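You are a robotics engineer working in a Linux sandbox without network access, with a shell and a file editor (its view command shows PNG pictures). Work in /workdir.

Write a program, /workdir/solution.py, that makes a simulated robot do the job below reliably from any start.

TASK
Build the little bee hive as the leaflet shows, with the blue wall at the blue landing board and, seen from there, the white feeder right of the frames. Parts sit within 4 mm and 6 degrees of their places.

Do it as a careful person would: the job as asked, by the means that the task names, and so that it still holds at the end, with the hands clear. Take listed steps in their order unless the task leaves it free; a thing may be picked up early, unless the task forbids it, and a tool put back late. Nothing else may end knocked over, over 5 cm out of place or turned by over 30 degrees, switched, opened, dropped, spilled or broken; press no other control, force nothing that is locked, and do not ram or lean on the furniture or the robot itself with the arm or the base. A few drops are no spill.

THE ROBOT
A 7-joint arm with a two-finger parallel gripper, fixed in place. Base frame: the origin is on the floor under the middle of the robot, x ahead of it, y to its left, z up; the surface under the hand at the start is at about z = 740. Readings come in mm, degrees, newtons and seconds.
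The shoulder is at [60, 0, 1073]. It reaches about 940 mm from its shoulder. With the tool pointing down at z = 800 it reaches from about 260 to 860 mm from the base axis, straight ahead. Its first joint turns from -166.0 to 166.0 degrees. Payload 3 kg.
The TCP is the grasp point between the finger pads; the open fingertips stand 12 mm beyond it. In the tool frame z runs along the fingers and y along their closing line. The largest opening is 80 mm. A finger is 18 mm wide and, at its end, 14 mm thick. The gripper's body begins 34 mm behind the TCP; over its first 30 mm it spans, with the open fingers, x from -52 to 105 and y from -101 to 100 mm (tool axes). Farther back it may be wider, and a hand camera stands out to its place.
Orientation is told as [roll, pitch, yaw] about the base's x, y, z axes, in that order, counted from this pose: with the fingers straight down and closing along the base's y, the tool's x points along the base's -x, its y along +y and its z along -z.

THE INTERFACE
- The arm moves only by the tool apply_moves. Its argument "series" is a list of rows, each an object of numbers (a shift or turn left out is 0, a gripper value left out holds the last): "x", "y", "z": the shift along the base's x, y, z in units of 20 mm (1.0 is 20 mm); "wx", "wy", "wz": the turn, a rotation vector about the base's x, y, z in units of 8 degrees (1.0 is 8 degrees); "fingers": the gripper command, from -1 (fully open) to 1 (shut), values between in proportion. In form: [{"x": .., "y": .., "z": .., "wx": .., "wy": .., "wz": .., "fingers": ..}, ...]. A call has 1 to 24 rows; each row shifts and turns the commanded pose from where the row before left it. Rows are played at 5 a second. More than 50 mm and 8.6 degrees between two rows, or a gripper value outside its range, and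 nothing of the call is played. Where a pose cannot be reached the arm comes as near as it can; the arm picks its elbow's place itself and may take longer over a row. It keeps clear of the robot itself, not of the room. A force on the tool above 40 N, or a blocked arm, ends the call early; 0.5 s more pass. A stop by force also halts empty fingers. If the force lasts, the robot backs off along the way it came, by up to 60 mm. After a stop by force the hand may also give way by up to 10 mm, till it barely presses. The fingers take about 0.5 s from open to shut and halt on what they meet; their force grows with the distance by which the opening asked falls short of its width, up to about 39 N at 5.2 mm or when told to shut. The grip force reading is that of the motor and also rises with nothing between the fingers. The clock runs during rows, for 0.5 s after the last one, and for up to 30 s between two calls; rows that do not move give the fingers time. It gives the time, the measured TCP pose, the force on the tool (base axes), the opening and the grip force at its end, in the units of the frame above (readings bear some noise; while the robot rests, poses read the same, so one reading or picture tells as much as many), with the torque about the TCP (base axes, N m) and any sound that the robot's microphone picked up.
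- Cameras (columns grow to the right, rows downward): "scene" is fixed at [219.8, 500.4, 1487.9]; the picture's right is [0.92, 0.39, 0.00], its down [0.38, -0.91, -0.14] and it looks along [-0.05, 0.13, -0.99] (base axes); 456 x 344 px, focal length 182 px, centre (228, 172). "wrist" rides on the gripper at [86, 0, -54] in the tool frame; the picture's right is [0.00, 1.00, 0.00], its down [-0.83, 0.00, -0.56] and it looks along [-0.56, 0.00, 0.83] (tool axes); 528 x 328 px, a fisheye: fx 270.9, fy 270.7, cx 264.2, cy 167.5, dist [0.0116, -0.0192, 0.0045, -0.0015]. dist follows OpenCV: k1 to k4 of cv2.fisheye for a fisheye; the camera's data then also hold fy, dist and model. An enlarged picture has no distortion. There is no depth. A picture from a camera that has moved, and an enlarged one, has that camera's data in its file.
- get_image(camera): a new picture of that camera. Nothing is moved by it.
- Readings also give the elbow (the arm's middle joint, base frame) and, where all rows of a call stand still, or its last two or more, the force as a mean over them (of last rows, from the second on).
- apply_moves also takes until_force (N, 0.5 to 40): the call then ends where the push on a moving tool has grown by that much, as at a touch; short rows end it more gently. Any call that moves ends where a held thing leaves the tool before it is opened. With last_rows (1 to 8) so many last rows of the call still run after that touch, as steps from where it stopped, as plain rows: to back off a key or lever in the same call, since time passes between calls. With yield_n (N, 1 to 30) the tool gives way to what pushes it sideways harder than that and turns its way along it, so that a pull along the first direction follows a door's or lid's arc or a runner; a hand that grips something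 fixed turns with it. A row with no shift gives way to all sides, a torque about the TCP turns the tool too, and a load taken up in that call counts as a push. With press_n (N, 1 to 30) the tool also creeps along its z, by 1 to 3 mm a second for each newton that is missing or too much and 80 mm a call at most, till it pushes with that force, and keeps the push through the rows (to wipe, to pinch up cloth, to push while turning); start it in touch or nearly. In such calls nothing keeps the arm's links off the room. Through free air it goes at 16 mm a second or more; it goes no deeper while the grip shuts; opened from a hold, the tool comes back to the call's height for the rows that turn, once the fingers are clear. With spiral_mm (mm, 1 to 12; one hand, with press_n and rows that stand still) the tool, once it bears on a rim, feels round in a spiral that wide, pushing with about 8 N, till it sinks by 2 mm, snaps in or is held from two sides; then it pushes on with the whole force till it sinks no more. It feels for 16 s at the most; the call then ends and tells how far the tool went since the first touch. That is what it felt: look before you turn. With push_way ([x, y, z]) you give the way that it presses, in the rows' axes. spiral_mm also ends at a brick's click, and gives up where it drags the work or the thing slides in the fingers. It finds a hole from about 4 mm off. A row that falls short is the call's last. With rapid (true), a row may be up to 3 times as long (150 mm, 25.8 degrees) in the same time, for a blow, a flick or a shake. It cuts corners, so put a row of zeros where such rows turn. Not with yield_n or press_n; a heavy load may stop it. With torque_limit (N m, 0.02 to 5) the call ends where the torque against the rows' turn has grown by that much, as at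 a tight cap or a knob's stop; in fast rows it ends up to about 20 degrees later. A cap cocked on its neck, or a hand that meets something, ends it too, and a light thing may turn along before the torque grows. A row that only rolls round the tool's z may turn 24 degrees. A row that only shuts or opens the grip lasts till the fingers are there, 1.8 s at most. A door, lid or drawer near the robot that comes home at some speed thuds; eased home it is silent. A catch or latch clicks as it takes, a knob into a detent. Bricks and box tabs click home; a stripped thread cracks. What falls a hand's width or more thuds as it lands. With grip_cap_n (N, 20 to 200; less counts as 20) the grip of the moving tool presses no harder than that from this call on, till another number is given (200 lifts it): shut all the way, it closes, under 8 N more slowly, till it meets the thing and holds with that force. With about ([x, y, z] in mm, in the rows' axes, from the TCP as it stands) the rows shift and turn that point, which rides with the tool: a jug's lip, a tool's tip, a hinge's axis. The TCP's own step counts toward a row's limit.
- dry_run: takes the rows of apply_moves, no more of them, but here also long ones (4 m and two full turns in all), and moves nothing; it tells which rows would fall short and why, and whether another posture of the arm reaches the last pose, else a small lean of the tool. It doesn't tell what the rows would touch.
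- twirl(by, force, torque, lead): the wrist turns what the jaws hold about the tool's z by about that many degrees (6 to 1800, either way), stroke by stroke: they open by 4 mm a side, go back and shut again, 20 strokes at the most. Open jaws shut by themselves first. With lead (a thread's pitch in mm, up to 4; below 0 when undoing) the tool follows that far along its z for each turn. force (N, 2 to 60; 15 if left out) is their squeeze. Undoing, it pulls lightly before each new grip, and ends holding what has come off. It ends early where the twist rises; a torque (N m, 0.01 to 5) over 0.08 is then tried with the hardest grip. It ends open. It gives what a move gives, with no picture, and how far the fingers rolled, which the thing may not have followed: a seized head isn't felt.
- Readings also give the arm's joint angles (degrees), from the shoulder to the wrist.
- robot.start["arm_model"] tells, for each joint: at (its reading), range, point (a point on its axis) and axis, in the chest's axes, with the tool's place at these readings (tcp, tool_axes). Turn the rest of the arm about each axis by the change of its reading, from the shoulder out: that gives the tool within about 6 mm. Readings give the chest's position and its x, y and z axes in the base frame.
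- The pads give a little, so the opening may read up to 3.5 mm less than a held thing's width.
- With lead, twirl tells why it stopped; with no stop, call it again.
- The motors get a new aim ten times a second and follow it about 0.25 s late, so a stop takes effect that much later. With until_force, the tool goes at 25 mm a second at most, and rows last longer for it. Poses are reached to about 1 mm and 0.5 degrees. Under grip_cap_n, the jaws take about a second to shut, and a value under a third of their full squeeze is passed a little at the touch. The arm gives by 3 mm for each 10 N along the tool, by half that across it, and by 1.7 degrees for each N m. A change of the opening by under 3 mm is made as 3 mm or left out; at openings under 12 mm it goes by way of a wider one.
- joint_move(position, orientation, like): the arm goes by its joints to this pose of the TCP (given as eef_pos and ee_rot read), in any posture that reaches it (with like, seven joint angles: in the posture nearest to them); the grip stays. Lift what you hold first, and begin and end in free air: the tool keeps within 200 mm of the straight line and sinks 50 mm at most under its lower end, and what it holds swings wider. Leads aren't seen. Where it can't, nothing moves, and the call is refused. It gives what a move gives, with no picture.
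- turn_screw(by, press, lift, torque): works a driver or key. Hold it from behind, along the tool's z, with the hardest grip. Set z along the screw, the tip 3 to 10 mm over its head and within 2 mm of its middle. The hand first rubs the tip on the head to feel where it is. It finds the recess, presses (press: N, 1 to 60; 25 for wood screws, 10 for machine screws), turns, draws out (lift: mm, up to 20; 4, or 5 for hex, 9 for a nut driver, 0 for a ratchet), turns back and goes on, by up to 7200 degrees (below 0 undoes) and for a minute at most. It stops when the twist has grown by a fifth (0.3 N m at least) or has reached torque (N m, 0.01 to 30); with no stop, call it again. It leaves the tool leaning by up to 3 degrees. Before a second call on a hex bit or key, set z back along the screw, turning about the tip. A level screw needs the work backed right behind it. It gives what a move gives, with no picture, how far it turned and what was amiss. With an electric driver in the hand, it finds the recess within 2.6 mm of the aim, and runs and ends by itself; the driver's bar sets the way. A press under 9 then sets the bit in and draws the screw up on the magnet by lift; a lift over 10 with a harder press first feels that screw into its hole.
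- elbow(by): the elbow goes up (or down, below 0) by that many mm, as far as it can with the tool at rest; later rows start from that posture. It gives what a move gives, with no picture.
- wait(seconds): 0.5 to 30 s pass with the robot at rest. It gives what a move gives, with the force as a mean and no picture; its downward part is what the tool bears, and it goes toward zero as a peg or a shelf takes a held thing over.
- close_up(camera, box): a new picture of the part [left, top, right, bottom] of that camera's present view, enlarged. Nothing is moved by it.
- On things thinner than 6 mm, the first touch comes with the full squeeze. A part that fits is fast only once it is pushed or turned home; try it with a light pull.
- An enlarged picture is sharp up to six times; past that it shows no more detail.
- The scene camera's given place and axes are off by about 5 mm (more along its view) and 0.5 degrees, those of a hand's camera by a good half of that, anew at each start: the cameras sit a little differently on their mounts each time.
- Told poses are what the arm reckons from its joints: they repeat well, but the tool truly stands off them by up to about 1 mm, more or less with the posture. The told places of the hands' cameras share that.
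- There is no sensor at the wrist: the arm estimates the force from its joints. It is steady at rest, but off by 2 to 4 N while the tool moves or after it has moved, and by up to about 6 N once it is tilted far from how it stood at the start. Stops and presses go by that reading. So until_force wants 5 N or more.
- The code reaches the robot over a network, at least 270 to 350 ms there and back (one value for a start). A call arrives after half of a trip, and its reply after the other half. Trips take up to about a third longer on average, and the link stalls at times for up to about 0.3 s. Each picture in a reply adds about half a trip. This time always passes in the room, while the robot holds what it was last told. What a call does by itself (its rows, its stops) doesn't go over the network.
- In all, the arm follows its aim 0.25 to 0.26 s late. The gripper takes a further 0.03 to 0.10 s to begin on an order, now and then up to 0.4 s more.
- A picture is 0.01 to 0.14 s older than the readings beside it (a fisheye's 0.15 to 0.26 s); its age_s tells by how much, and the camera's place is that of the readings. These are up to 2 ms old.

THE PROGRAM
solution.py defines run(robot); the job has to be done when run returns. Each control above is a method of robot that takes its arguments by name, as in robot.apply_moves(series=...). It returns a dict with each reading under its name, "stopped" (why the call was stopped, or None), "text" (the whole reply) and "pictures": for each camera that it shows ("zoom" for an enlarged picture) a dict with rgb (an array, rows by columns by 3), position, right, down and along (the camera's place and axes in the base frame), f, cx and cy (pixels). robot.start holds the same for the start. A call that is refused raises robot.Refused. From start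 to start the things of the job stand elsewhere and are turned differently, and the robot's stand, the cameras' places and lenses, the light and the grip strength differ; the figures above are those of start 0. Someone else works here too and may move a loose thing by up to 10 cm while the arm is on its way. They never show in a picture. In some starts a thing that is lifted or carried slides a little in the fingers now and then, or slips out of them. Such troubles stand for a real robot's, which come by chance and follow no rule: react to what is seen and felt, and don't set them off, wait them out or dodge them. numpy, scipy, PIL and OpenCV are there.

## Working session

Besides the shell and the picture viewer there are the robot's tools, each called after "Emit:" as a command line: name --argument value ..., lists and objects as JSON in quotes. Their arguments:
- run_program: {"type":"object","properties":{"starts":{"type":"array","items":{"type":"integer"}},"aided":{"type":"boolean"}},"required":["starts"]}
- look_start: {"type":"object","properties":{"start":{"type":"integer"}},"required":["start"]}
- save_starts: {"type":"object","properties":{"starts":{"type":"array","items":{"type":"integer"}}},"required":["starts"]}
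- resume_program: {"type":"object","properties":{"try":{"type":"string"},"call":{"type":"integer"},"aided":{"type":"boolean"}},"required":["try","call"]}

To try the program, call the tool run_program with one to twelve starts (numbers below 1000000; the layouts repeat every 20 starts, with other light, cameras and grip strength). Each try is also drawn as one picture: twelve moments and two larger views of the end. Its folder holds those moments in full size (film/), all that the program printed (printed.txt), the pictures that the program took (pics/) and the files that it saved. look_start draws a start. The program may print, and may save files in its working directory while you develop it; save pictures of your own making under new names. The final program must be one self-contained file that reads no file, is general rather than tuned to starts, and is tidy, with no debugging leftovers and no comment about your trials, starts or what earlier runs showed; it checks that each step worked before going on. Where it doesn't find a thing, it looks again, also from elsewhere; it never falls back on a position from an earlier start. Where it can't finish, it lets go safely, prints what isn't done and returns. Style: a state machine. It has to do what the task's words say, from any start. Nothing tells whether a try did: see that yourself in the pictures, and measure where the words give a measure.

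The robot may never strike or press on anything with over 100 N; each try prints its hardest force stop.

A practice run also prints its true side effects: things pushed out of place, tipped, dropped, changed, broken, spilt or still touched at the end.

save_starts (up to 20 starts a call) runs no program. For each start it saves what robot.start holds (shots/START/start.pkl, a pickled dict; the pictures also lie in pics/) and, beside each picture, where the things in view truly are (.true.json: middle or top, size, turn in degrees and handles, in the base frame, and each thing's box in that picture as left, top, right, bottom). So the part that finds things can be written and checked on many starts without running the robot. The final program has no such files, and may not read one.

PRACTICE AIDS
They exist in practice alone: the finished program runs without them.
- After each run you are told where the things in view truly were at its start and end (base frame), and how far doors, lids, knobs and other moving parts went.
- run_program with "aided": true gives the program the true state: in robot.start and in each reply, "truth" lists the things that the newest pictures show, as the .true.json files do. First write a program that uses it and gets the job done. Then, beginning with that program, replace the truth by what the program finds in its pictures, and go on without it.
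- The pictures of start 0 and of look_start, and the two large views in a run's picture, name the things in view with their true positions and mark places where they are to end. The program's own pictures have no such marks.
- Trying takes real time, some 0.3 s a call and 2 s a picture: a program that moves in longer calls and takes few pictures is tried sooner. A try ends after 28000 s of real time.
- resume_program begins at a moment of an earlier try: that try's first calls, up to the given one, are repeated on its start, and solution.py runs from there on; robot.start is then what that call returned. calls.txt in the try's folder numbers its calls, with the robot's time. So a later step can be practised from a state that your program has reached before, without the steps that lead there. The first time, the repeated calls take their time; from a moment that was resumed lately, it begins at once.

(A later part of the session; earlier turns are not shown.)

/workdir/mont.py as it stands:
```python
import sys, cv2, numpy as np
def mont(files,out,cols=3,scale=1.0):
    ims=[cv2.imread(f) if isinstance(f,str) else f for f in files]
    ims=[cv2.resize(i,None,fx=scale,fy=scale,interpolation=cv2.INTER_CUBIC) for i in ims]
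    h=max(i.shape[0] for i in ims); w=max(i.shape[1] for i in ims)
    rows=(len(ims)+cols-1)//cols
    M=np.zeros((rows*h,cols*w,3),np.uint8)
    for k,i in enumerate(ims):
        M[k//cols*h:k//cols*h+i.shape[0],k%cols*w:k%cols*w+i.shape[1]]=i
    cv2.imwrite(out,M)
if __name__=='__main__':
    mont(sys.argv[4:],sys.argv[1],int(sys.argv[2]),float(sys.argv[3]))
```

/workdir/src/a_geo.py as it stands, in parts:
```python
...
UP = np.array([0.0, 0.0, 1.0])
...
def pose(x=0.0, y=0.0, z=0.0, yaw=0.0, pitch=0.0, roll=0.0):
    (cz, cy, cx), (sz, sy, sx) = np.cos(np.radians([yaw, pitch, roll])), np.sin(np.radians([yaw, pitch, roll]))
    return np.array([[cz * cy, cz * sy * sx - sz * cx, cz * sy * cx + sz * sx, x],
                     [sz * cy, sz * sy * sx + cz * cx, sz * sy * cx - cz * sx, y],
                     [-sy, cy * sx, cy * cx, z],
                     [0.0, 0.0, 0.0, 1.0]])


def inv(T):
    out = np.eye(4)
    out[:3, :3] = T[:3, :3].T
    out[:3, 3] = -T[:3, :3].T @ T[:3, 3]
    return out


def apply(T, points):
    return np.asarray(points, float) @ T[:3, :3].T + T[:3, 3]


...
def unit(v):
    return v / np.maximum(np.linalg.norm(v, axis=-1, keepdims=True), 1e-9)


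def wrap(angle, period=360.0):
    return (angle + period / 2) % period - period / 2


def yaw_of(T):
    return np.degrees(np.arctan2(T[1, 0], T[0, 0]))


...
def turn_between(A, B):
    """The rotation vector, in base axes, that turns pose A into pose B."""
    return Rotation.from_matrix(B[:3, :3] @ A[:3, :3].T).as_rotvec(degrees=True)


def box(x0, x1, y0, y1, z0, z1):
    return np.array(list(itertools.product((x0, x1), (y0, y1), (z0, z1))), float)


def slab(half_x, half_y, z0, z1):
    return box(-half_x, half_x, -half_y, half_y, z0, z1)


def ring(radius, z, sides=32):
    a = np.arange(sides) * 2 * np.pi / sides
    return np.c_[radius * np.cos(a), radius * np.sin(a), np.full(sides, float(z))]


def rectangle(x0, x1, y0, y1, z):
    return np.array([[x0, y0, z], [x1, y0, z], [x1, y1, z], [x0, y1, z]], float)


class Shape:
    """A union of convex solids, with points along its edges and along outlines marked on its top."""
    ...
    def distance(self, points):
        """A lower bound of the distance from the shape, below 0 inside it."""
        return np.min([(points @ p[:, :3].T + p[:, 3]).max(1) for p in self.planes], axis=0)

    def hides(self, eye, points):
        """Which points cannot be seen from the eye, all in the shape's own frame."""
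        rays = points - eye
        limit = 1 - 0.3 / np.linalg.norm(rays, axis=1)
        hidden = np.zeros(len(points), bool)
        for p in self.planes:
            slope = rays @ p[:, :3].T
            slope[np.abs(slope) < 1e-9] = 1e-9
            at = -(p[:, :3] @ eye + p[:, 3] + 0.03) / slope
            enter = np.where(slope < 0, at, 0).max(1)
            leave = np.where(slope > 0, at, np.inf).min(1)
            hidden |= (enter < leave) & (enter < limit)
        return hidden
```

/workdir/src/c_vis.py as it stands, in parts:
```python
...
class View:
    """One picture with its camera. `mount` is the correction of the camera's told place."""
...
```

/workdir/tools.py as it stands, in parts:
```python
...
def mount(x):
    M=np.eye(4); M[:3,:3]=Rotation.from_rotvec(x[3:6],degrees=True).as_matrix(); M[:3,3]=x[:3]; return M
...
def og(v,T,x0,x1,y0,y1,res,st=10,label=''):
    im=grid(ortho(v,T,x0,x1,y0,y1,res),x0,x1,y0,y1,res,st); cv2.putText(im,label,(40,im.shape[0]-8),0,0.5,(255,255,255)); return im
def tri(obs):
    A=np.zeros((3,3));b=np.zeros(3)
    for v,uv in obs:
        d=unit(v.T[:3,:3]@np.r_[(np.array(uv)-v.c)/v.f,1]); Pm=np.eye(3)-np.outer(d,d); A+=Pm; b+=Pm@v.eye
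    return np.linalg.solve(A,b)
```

View /workdir/pics/m.png

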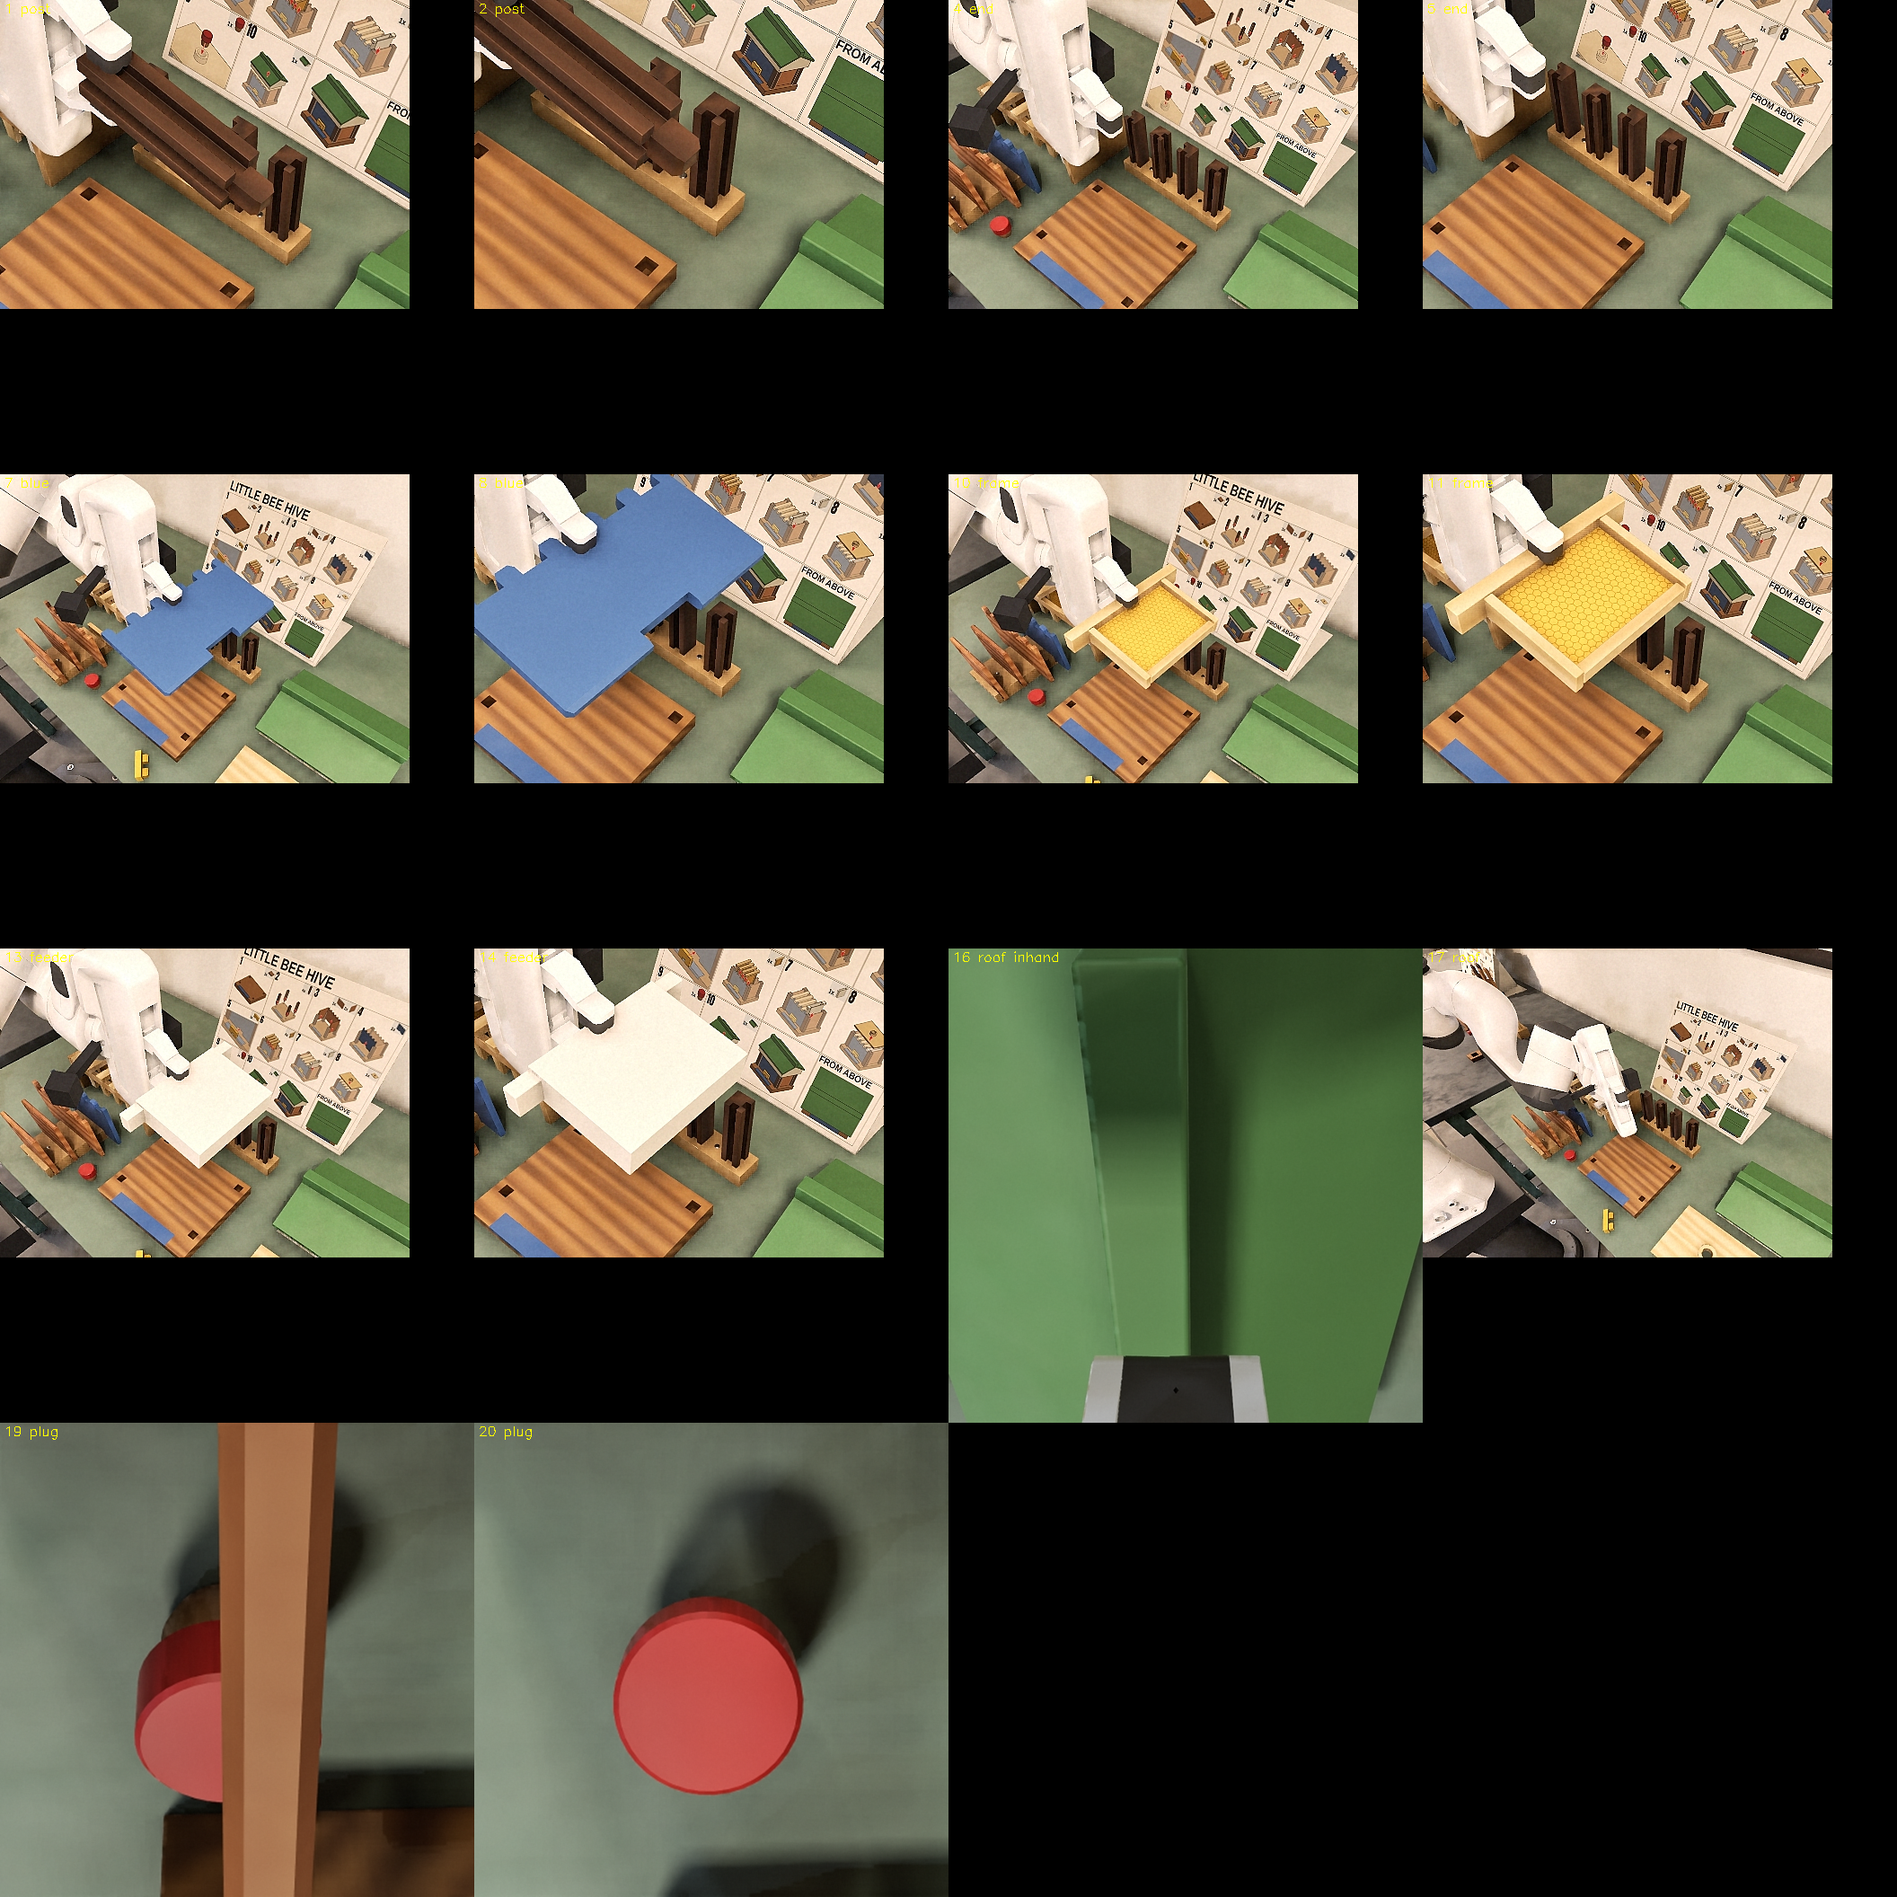

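```bash
cd /workdir; cat > t4.py <<'E'
from tools import *
L=pickle.load(open('runs/006_start1/log.pkl','rb'))
M=mount([2.0,0.1,4.9,0.17,-0.03,0.17]); V=[View(l,M) for l in L]
def tool(l): return pose(*l['eef_pos'],l['ee_rot'][2],l['ee_rot'][1],l['ee_rot'][0])
for l in L: print(l['name'],end=',')
def face(i,off,x0,x1,z0,z1,res,lab):
    v=View(L[i]); T=tool(L[i]); s=np.sign(apply(inv(T),v.eye)[1])
    return og(v,T@pose(0,s*off,0,0,0,90),x0,x1,z0,z1,res,10,lab)
ims=[L[i]['rgb'][:,:,::-1] for i in (0,6,9,12)]
ims+=[face(2,6.5,-26,26,-130,-78,0.1,'tenon'),face(8,4.5,-105,105,-110,20,0.4,'blue'),face(11,10,-90,90,-100,20,0.35,'frame'),face(14,13,-90,90,-100,20,0.35,'feeder')]
mont(ims,'pics/m.png',4,0.9)
A=[];
for i in (19,20,21,22):
    v=V[i]; r=v.rgb.astype(float); m=(r[...,0]>1.8*r[...,1])&(r[...,0]>150)
    ys,xs=np.nonzero(m); print(i,m.sum(),xs.min(),xs.max(),ys.min(),ys.max())
    if i>19: A.append((v,((xs.min()+xs.max())/2,(ys.min()+ys.max())/2)))
print(tri(A))
E
python3 t4.py
```

```text
post inhand,post,post,end inhand,end,end,blue inhand,blue,blue,frame inhand,frame,frame,feeder inhand,feeder,feeder,crown inhand,roof inhand,roof,roof,plug,plug,plug,plug,19 10551 152 247 279 421
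20 32565 155 359 210 413Traceback (most recent call last):
  File "/workdir/t4.py", line 15, in <module>
    ys,xs=np.nonzero(m); print(i,m.sum(),xs.min(),xs.max(),ys.min(),ys.max())
                                         ~~~~~~^^
    return umr_minimum(a, axis, None, out, keepdims, initial, where)
ValueError: zero-size array to reduction operation minimum which has no identity
```

View /workdir/pics/m.png

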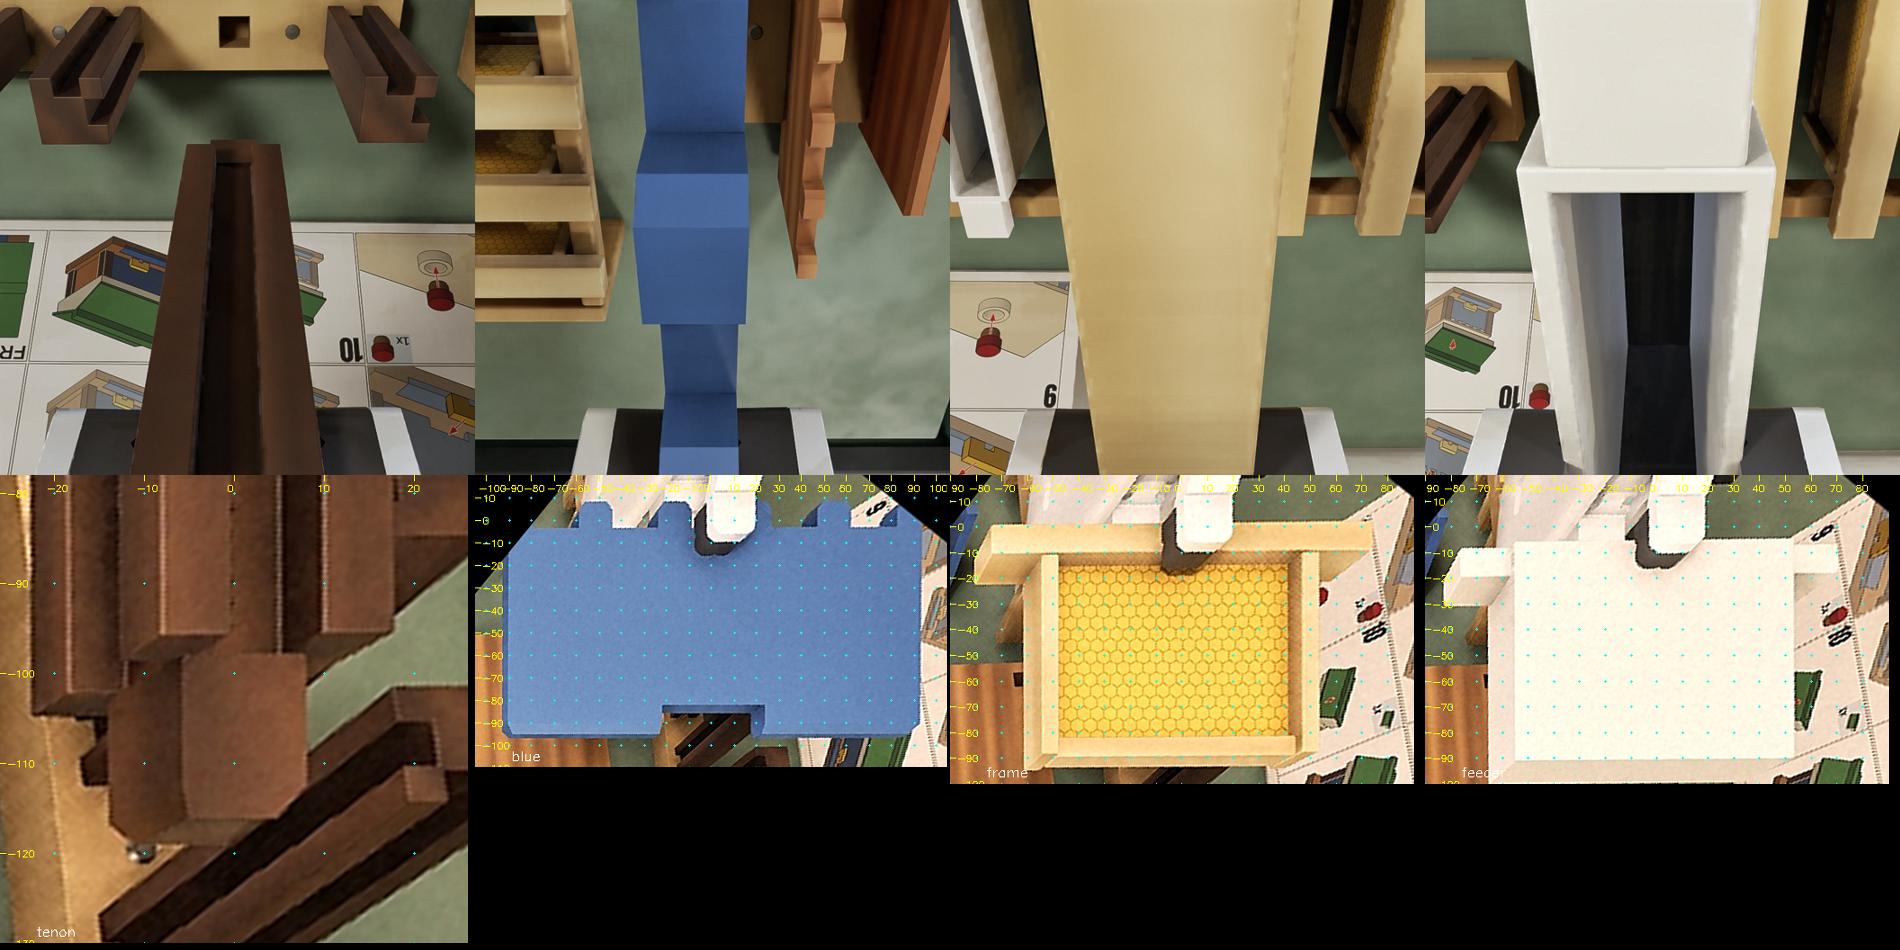

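```bash
cd /workdir; cat > src/b_kit.py <<'E'


# ---------------------------------------------------------------- the kit and the hand

TABLE = 740.0
PIXEL_CENTRE = 0.5
BOARD = 24.0                          # thickness of the floor board and of the low racks
WALL_HEIGHT = 105.0
FRONT, BACK, SIDE = -51.0, 81.0, 100.0   # lines of the posts on the floor board; the landing board is at -y
MIDDLE = (FRONT + BACK) / 2
NOTCHES = (-72.0, -36.0, 0.0, 36.0, 72.0)
RIM = BOARD + WALL_HEIGHT
LUG = 11.4                            # thickness of the lugs of frames and feeder
CROWN_TOP = 22.0
PLUG_STEM, PLUG_TOP = 16.0, 30.0
RIDGE = 89.0


def prism(outline, half, axis):
    """A convex outline, drawn out by half to both sides along x (axis 0) or y (axis 1)."""
    return np.array([np.insert(np.array(p, float), axis, side) for p in outline for side in (-half, half)])


def notched_wall(entrance):
    def tooth(a, b):
        return prism([(a, 93), (b, 93), (a, 101), (b, 101), (a + 3 * (a > -93), 105), (b - 3 * (b < 93), 105)], 4.5, 1)

    ends = [-93.5] + [x + side for x in NOTCHES for side in (-10.5, 10.5)] + [93.5]
    feet = [box(-93.5, -23.5, -4.5, 4.5, 0, 13), box(23.5, 93.5, -4.5, 4.5, 0, 13)] if entrance else []
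    return Shape([slab(93.5, 4.5, 13 * entrance, 93), *feet, *(tooth(a, b) for a, b in zip(ends[::2], ends[1::2]))])


def tongue(side):
    return np.vstack([box(7 * side, 23 * side, 0, 8, 0, 12), box(7 * side, 20.8 * side, 8, 11, 0, 9.8)])


FLOOR = Shape([slab(118, 99, 0, BOARD)],
              [rectangle(x - 7, x + 7, y - 7, y + 7, BOARD) for x in (-SIDE, SIDE) for y in (FRONT, BACK)]
              + [rectangle(-75, 75, -99, -73, BOARD)])
POST = Shape([box(-6, 13, -6, 13, 0, 105), box(-13, -5, -13, -5, 0, 105), box(-13, -6, 5, 13, 0, 105),
              box(5, 13, -13, -6, 0, 105), np.vstack([slab(6.6, 6.6, -15, 0), slab(4, 4, -18, -15)])], step=1.5)
END_WALL = Shape([slab(59.5, 4.5, 0, WALL_HEIGHT)], step=1.5)
BACK_WALL = notched_wall(False)
BLUE_WALL = notched_wall(True)
BLOCK = Shape([box(-28, 28, -12, 0, 7, 24), box(-28, -7, -12, 0, 0, 7), box(7, 28, -12, 0, 0, 7),
               tongue(-1), tongue(1)], step=1.0)
FRAME = Shape([slab(76, 10, -LUG, 0), slab(55, 7, -92, -LUG)], step=1.5)
FEEDER = Shape([slab(55, 13, -87.5, 0), slab(76, 10, -LUG, 0)], [rectangle(-52.5, 52.5, -10.5, 10.5, 0)], step=1.5)
CROWN = Shape([slab(113, 79, 0, 6.7), np.vstack([ring(21, 6.7), ring(21, CROWN_TOP)])], [ring(14, CROWN_TOP)])
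PLUG = Shape([np.vstack([ring(16, PLUG_STEM), ring(16, PLUG_TOP - 1), ring(15, PLUG_TOP)]),
              np.vstack([ring(11.5, 0), ring(11.5, PLUG_STEM)])], step=1.0)
ROOF = Shape([prism([(0, 68), (0, 75), (side * 98, 29), (side * 98, 35.5)], 130, 0) for side in (-1, 1)]
             + [slab(130, 11, 68, RIDGE), prism([(-88, 0), (88, 0), (-88, 33), (88, 33), (0, 68)], 122.5, 0)])

# The hand's frame has its origin at the TCP, z back along the fingers, y along their closing line
# and x away from the camera, so that its roll, pitch and yaw are those of the readings.
HAND = Shape([np.vstack([slab(17, 100, 36, 36), slab(22, 104, 48, 48), slab(32, 104, 112, 112)]),
              box(28, 52, -18, 18, 52, 92),
              prism([(-98, 50), (-112, 69), (-92, 86), (-77, 66)], 14, 1),
              prism([(-82, 70), (-90, 82), (-28, 112), (-28, 98)], 7, 1),
              np.vstack([ring(46, 105, 8), ring(85, 125, 8), ring(85, 165, 8)])], step=8.0)
FINGER = Shape([box(-9, 9, 0, 14, -12, 11),
                np.vstack([box(-9, 9, 5, 14, 9, 9), box(-10.5, 10.5, 14, 27, 30, 40)])], step=3.0)


def fingers(hand, gap):
    return [(FINGER, hand @ pose(yaw=side) @ pose(y=gap / 2)) for side in (0, 180)]


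def clearance(group, others, enough=40.0):
    """The least distance between two lists of (shape, pose), or enough if it is more."""
    least = enough
    for a, A in group:
        for b, B in others:
            T = inv(B) @ A
            if np.linalg.norm(apply(T, a.centre) - b.centre) - a.radius - b.radius < least:
                least = min(least, b.gap_to(apply(T, a.points), least), a.gap_to(apply(inv(T), b.points), least))
    return least
E
python3 - <<'E'
import re
s=open('/workdir/src/a_geo.py').read()
s=s.replace('''    def hides(self''','''    def gap_to(self, points, enough):
        near = np.all((points > self.corners.min(0) - enough) & (points < self.corners.max(0) + enough), axis=1)
        return self.distance(points[near]).min() if near.any() else enough

    def hides(self''')
open('/workdir/src/a_geo.py','w').write(s)
E
cat > src/d_arm.py <<'E'


# ---------------------------------------------------------------- the arm

class Kinematics:
    """The arm's joints, from the model that the robot gives at the start."""

    def __init__(self, start):
        model, chest = start["arm_model"], np.array(start["chest position"], float)
        self.zero = np.array(model["at"], float)
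        self.low, self.high = np.array(model["range"], float).T
        self.points = np.array(model["point"]) + chest
        self.axes = unit(np.array(model["axis"], float))
        self.crosses = [np.cross(np.eye(3), a) for a in self.axes]
        self.hand = np.eye(4)
        self.hand[:3, :3] = Rotation.from_matrix(np.array(model["tool_axes"]).T * [-1, 1, -1]).as_matrix()
        self.hand[:3, 3] = model["tcp"] + chest
        self.shoulder = self.points[0]

    def forward(self, q):
        """The hand's pose, and a point on each joint's axis with its direction."""
        T, points, axes = np.eye(4), [], []
        for point, axis, K, angle in zip(self.points, self.axes, self.crosses, np.radians(q - self.zero)):
            points.append(T[:3, :3] @ point + T[:3, 3])
            axes.append(T[:3, :3] @ axis)
            T[:3, :3] = T[:3, :3] @ (np.eye(3) + np.sin(angle) * K + (1 - np.cos(angle)) * K @ K)
            T[:3, 3] = points[-1] - T[:3, :3] @ point
        return T @ self.hand, np.array(points), np.array(axes)

    def strain(self, q):
        """How far each joint is into the last stretch of its range, 0 to 1, signed."""
        zone = np.array([25, 25, 25, 12, 25, 25, 20])
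        low = self.low + [0, 0, 0, 24, 0, 0, 0]    # the elbow is straight before its range ends
        return np.maximum(1 - (self.high - q) / zone, 0) - np.maximum(1 - (q - low) / zone, 0)

    def cost(self, q):
        return 4 * np.sum(self.strain(q) ** 2) + (q[2] / 90) ** 2 + (q[4] / 180) ** 2

    def solve(self, hand, q, rounds=40):
        """Joint angles near q that give this pose of the hand, or None."""
        q = np.array(q, float)
        for k in range(rounds + 6):
            T, points, axes = self.forward(q)
            error = np.r_[(hand[:3, 3] - T[:3, 3]) / 5, turn_between(T, hand)]
            J = np.r_[np.cross(axes, T[:3, 3] - points).T * np.radians(1) / 5, axes.T]
            wish = -12 * self.strain(q) - q * [0, 0, 0.08, 0, 0.02, 0, 0] if k < rounds else np.zeros(7)
            freedom = 1 - 0.95 * np.minimum(np.abs(self.strain(q)), 1) ** 2
            solver = freedom[:, None] * J.T @ np.linalg.inv((J * freedom) @ J.T + 1e-4 * np.eye(6))
            step = wish + solver @ (error - J @ wish)
            if np.abs(step).max() < 0.15 and np.abs(error).max() < 0.1:
                return q
            q = np.clip(q + step * min(1, 20 / np.abs(step).max()), self.low + 1, self.high - 1)
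        return q if np.abs(error).max() < 0.1 else None

    def azimuth(self, point):
        return np.degrees(np.arctan2(point[1] - self.shoulder[1], point[0] - self.shoulder[0]))

    def postures(self, path):
        """Ways to follow a list of hand poses, the easiest first: (cost, joint angles at each pose)."""
        found = []
        if max(np.linalg.norm(apply(T, 207 * UP) - self.shoulder) for T in path) > 810:
            return found
        azimuth = self.azimuth(path[-1][:3, 3])
        roll = wrap(azimuth - yaw_of(path[-1]) + 45) - 45
        for swing, wrist in ((0, 0), (50, 0), (-50, 0), (60, -90), (-60, 90)):
            if found and found[0][0] < 0.5:
                break
            chain = [np.array([azimuth - swing, 15, swing, 125, wrist, 55, wrap(roll - wrist + 45) - 45])]
            for T in path[::-1]:
                q = self.solve(T, chain[-1], 40 if len(chain) == 1 else 4)
                if q is None or (len(chain) > 1 and np.abs(q - chain[-1])[[1, 3, 4, 5, 6]].max() > 60):
                    break
                chain.append(q)
            else:
                if all(np.abs(chain[-1] - other[0]).max() > 15 for _, other in found):
                    found.append((max(self.cost(q) for q in chain[1:]), chain[:0:-1]))
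                    found.sort(key=lambda f: f[0])
        return found

    def links(self, q):
        """Centres of balls, 65 mm in radius, that cover the forearm and the wrist."""
        T, points, _ = self.forward(q)
        return np.vstack([np.linspace(points[3], points[5], 6), apply(T, 215 * UP)])
E
sed -i 's/\[a-c\]_/[a-d]_/' tools.py
cat > t5.py <<'E'
from tools import *
import time
st=pickle.load(open('shots/1/start.pkl','rb')); K=Kinematics(st)
for name,p,yaws,pitch in [('end',(284,-20),(90,-90),0),('end2',(330,-20),(90,-90),0),('end',(20,334),(0,180),0),('blk',(268,-378),(-41,139,49,-131),35),('roof',(579,-628),(-88,92),0),('roof',(579,-628),(-88,92),-20),('post',(801,250),(-45,45,135,-135),0),('crown',(332,-755),(0,90,180,-90),0)]:
    for yaw in yaws:
        t=time.time()
        z=760 if name in('blk','crown') else 825 if name=='roof' else 842
        path=[pose(*p,zz,yaw,pitch) for zz in (z+130,z+65,z)]
        f=K.postures(path)
        print(name,p,yaw,pitch,round(time.time()-t,2),[(round(c,2),q[0].round().astype(int).tolist(),q[-1].round().astype(int).tolist()) for c,q in f[:2]])
for s in range(0,20,4):
    st=pickle.load(open(f'shots/{s}/start.pkl','rb')); K=Kinematics(st); v=View(st['pictures']['wrist']); print((inv(K.hand)@v.told)[:3].round(3).ravel())
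E
python3 t5.py
```

```text
end (284, -20) 90 0 0.1 []
end (284, -20) -90 0 0.13 []
end2 (330, -20) 90 0 0.11 []
end2 (330, -20) -90 0 0.11 []
end (20, 334) 0 0 0.1 [(np.float64(0.83), [97, -29, 0, 164, 0, 46, 97], [97, -4, 0, 167, 0, 16, 97])]
end (20, 334) 180 0 0.09 [(np.float64(0.84), [97, -29, 0, 164, 0, 46, -83], [97, -4, 0, 167, 0, 16, -83])]
blk (268, -378) -41 35 0.0 [(np.float64(0.0), [-57, 16, -1, 125, -10, 73, -11], [-57, 32, -1, 123, -11, 59, -9])]
blk (268, -378) 139 35 0.06 [(np.float64(0.79), [-38, 1, -17, 150, 121, 10, 47], [-33, 26, -24, 144, 143, 28, 28]), (np.float64(2.41), [-153, 30, 72, 147, -130, 3, -99], [-146, 61, 56, 142, -146, 24, -107])]
blk (268, -378) 49 35 0.01 [(np.float64(0.22), [-46, 1, -8, 150, -63, 39, -49], [-43, 25, -12, 142, -80, 29, -26])]
blk (268, -378) -131 35 0.0 [(np.float64(0.06), [-78, 9, 6, 138, 34, 58, 35], [-79, 28, 9, 134, 39, 44, 26])]
roof (579, -628) -88 0 0.0 []
roof (579, -628) 92 0 0.0 []
roof (579, -628) -88 -20 0.0 [(np.float64(0.01), [-45, 49, -5, 66, -12, 50, 46], [-45, 61, -6, 65, -12, 39, 49])]
roof (579, -628) 92 -20 0.0 []
post (801, 250) -45 0 0.0 [(np.float64(0.0), [19, 53, 0, 52, 0, 75, 64], [19, 61, 0, 57, 0, 62, 64])]
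post (801, 250) 45 0 0.0 [(np.float64(0.0), [19, 53, 0, 52, 0, 75, -26], [19, 61, 0, 57, 0, 62, -26])]
post (801, 250) 135 0 0.0 [(np.float64(0.0), [19, 53, 0, 52, 0, 75, -116], [19, 61, 0, 57, 0, 62, -116])]
post (801, 250) -135 0 0.08 [(np.float64(1.17), [7, 55, 24, 52, -20, 77, -199], [7, 63, 21, 57, -21, 64, -198])]
crown (332, -755) 0 0 0.11 []
crown (332, -755) 90 0 0.11 []
crown (332, -755) 180 0 0.08 []
crown (332, -755) -90 0 0.07 []
[  0.     0.83   0.56 -85.78   1.    -0.    -0.    -0.08   0.     0.56  -0.83  55.03]
[  0.     0.83   0.56 -86.6    1.    -0.    -0.     0.11  -0.     0.56  -0.83  54.8 ]
[  0.     0.83   0.56 -86.22   1.    -0.     0.     0.19   0.     0.56  -0.83  55.06]
[ -0.     0.83   0.56 -86.36   1.     0.    -0.     0.25  -0.     0.56  -0.83  55.37]
[ -0.     0.83   0.56 -86.43   1.     0.    -0.    -0.07  -0.     0.56  -0.83  54.73]
```

```bash
cd /workdir; cat > t6.py <<'E'
from tools import *
from scipy.optimize import least_squares
L=pickle.load(open('runs/004_start1/log.pkl','rb'))
def tool(l): return pose(*l['eef_pos'],l['ee_rot'][2],l['ee_rot'][1],l['ee_rot'][0])
st=pickle.load(open('shots/1/start.pkl','rb')); K=Kinematics(st)
A=np.array([(inv(tool(l))@View(l).told)[:3,3] for l in L]); print(A.mean(0),A.std(0))
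E=np.array([K.forward(np.array(l['q']))[0][:3,3]-l['eef_pos'] for l in L]); print(E.mean(0),E.std(0))
rng=np.random.default_rng(0)
def allsol(T):
    out=[]
    for i in range(60):
        q0=rng.uniform(K.low+5,K.high-5)
        def r(q):
            U=K.forward(q)[0]; return np.r_[(U[:3,3]-T[:3,3])/5,turn_between(U,T),0.02*K.strain(q)]
        s=least_squares(r,q0,bounds=(K.low,K.high),max_nfev=60)
        if np.abs(s.fun[:6]).max()<0.05: out.append((round(K.cost(s.x),2),s.x.round().astype(int).tolist(),K.forward(s.x)[1][3].round().tolist()))
    return sorted(out)
for z in (842,900,980):
    for yaw in (90,):
        print(z,yaw)
        for o in allsol(pose(284,-20,z,yaw))[:12:2]: print('  ',o)
E
python3 t6.py
```

```text
[-86.41  -0.08  54.89] [0.38 0.24 0.22]
[ 0.19 -0.13  0.12] [0.4  0.34 0.35]
842 90
   (np.float64(2.97), [65, 13, -82, 160, -144, -23, 40], [169.0, 42.0, 1378.0])
   (np.float64(3.27), [-113, -15, 95, 161, -139, -24, 33], [171.0, 52.0, 1376.0])
   (np.float64(6.36), [-61, 8, 63, 157, 161, -20, 110], [162.0, -34.0, 1381.0])
   (np.float64(6.95), [98, -26, -88, 164, 120, -31, -204], [161.0, -123.0, 1358.0])
   (np.float64(7.07), [98, -25, -88, 164, 121, -30, -205], [161.0, -119.0, 1360.0])
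900 90
   (np.float64(6.7), [-75, -16, 60, 158, -154, -33, 53], [117.0, 63.0, 1388.0])
   (np.float64(6.7), [-75, -16, 60, 158, -154, -33, 53], [117.0, 63.0, 1388.0])
   (np.float64(8.04), [105, 16, -120, 158, -154, -33, 53], [117.0, 63.0, 1388.0])
   (np.float64(8.04), [105, 16, -120, 158, -154, -33, 53], [117.0, 63.0, 1388.0])
   (np.float64(8.89), [55, -12, -53, 157, 161, -32, 109], [104.0, -53.0, 1392.0])
   (np.float64(10.51), [-125, 12, 127, 157, 161, -32, 109], [104.0, -53.0, 1392.0])
980 90
   (np.float64(7.8), [49, -97, -58, 174, -59, 100, -46], [-97.0, -286.0, 1080.0])
   (np.float64(7.8), [49, -97, -58, 174, -59, 100, -46], [-97.0, -286.0, 1080.0])
   (np.float64(7.8), [49, -97, -58, 174, -59, 100, -46], [-97.0, -286.0, 1080.0])
   (np.float64(7.8), [49, -97, -58, 174, -59, 100, -46], [-97.0, -286.0, 1080.0])
   (np.float64(7.87), [-59, -97, 58, 174, 59, 100, -144], [-43.0, 310.0, 1079.0])
   (np.float64(7.87), [-59, -97, 58, 174, 59, 100, -144], [-43.0, 310.0, 1079.0])
```

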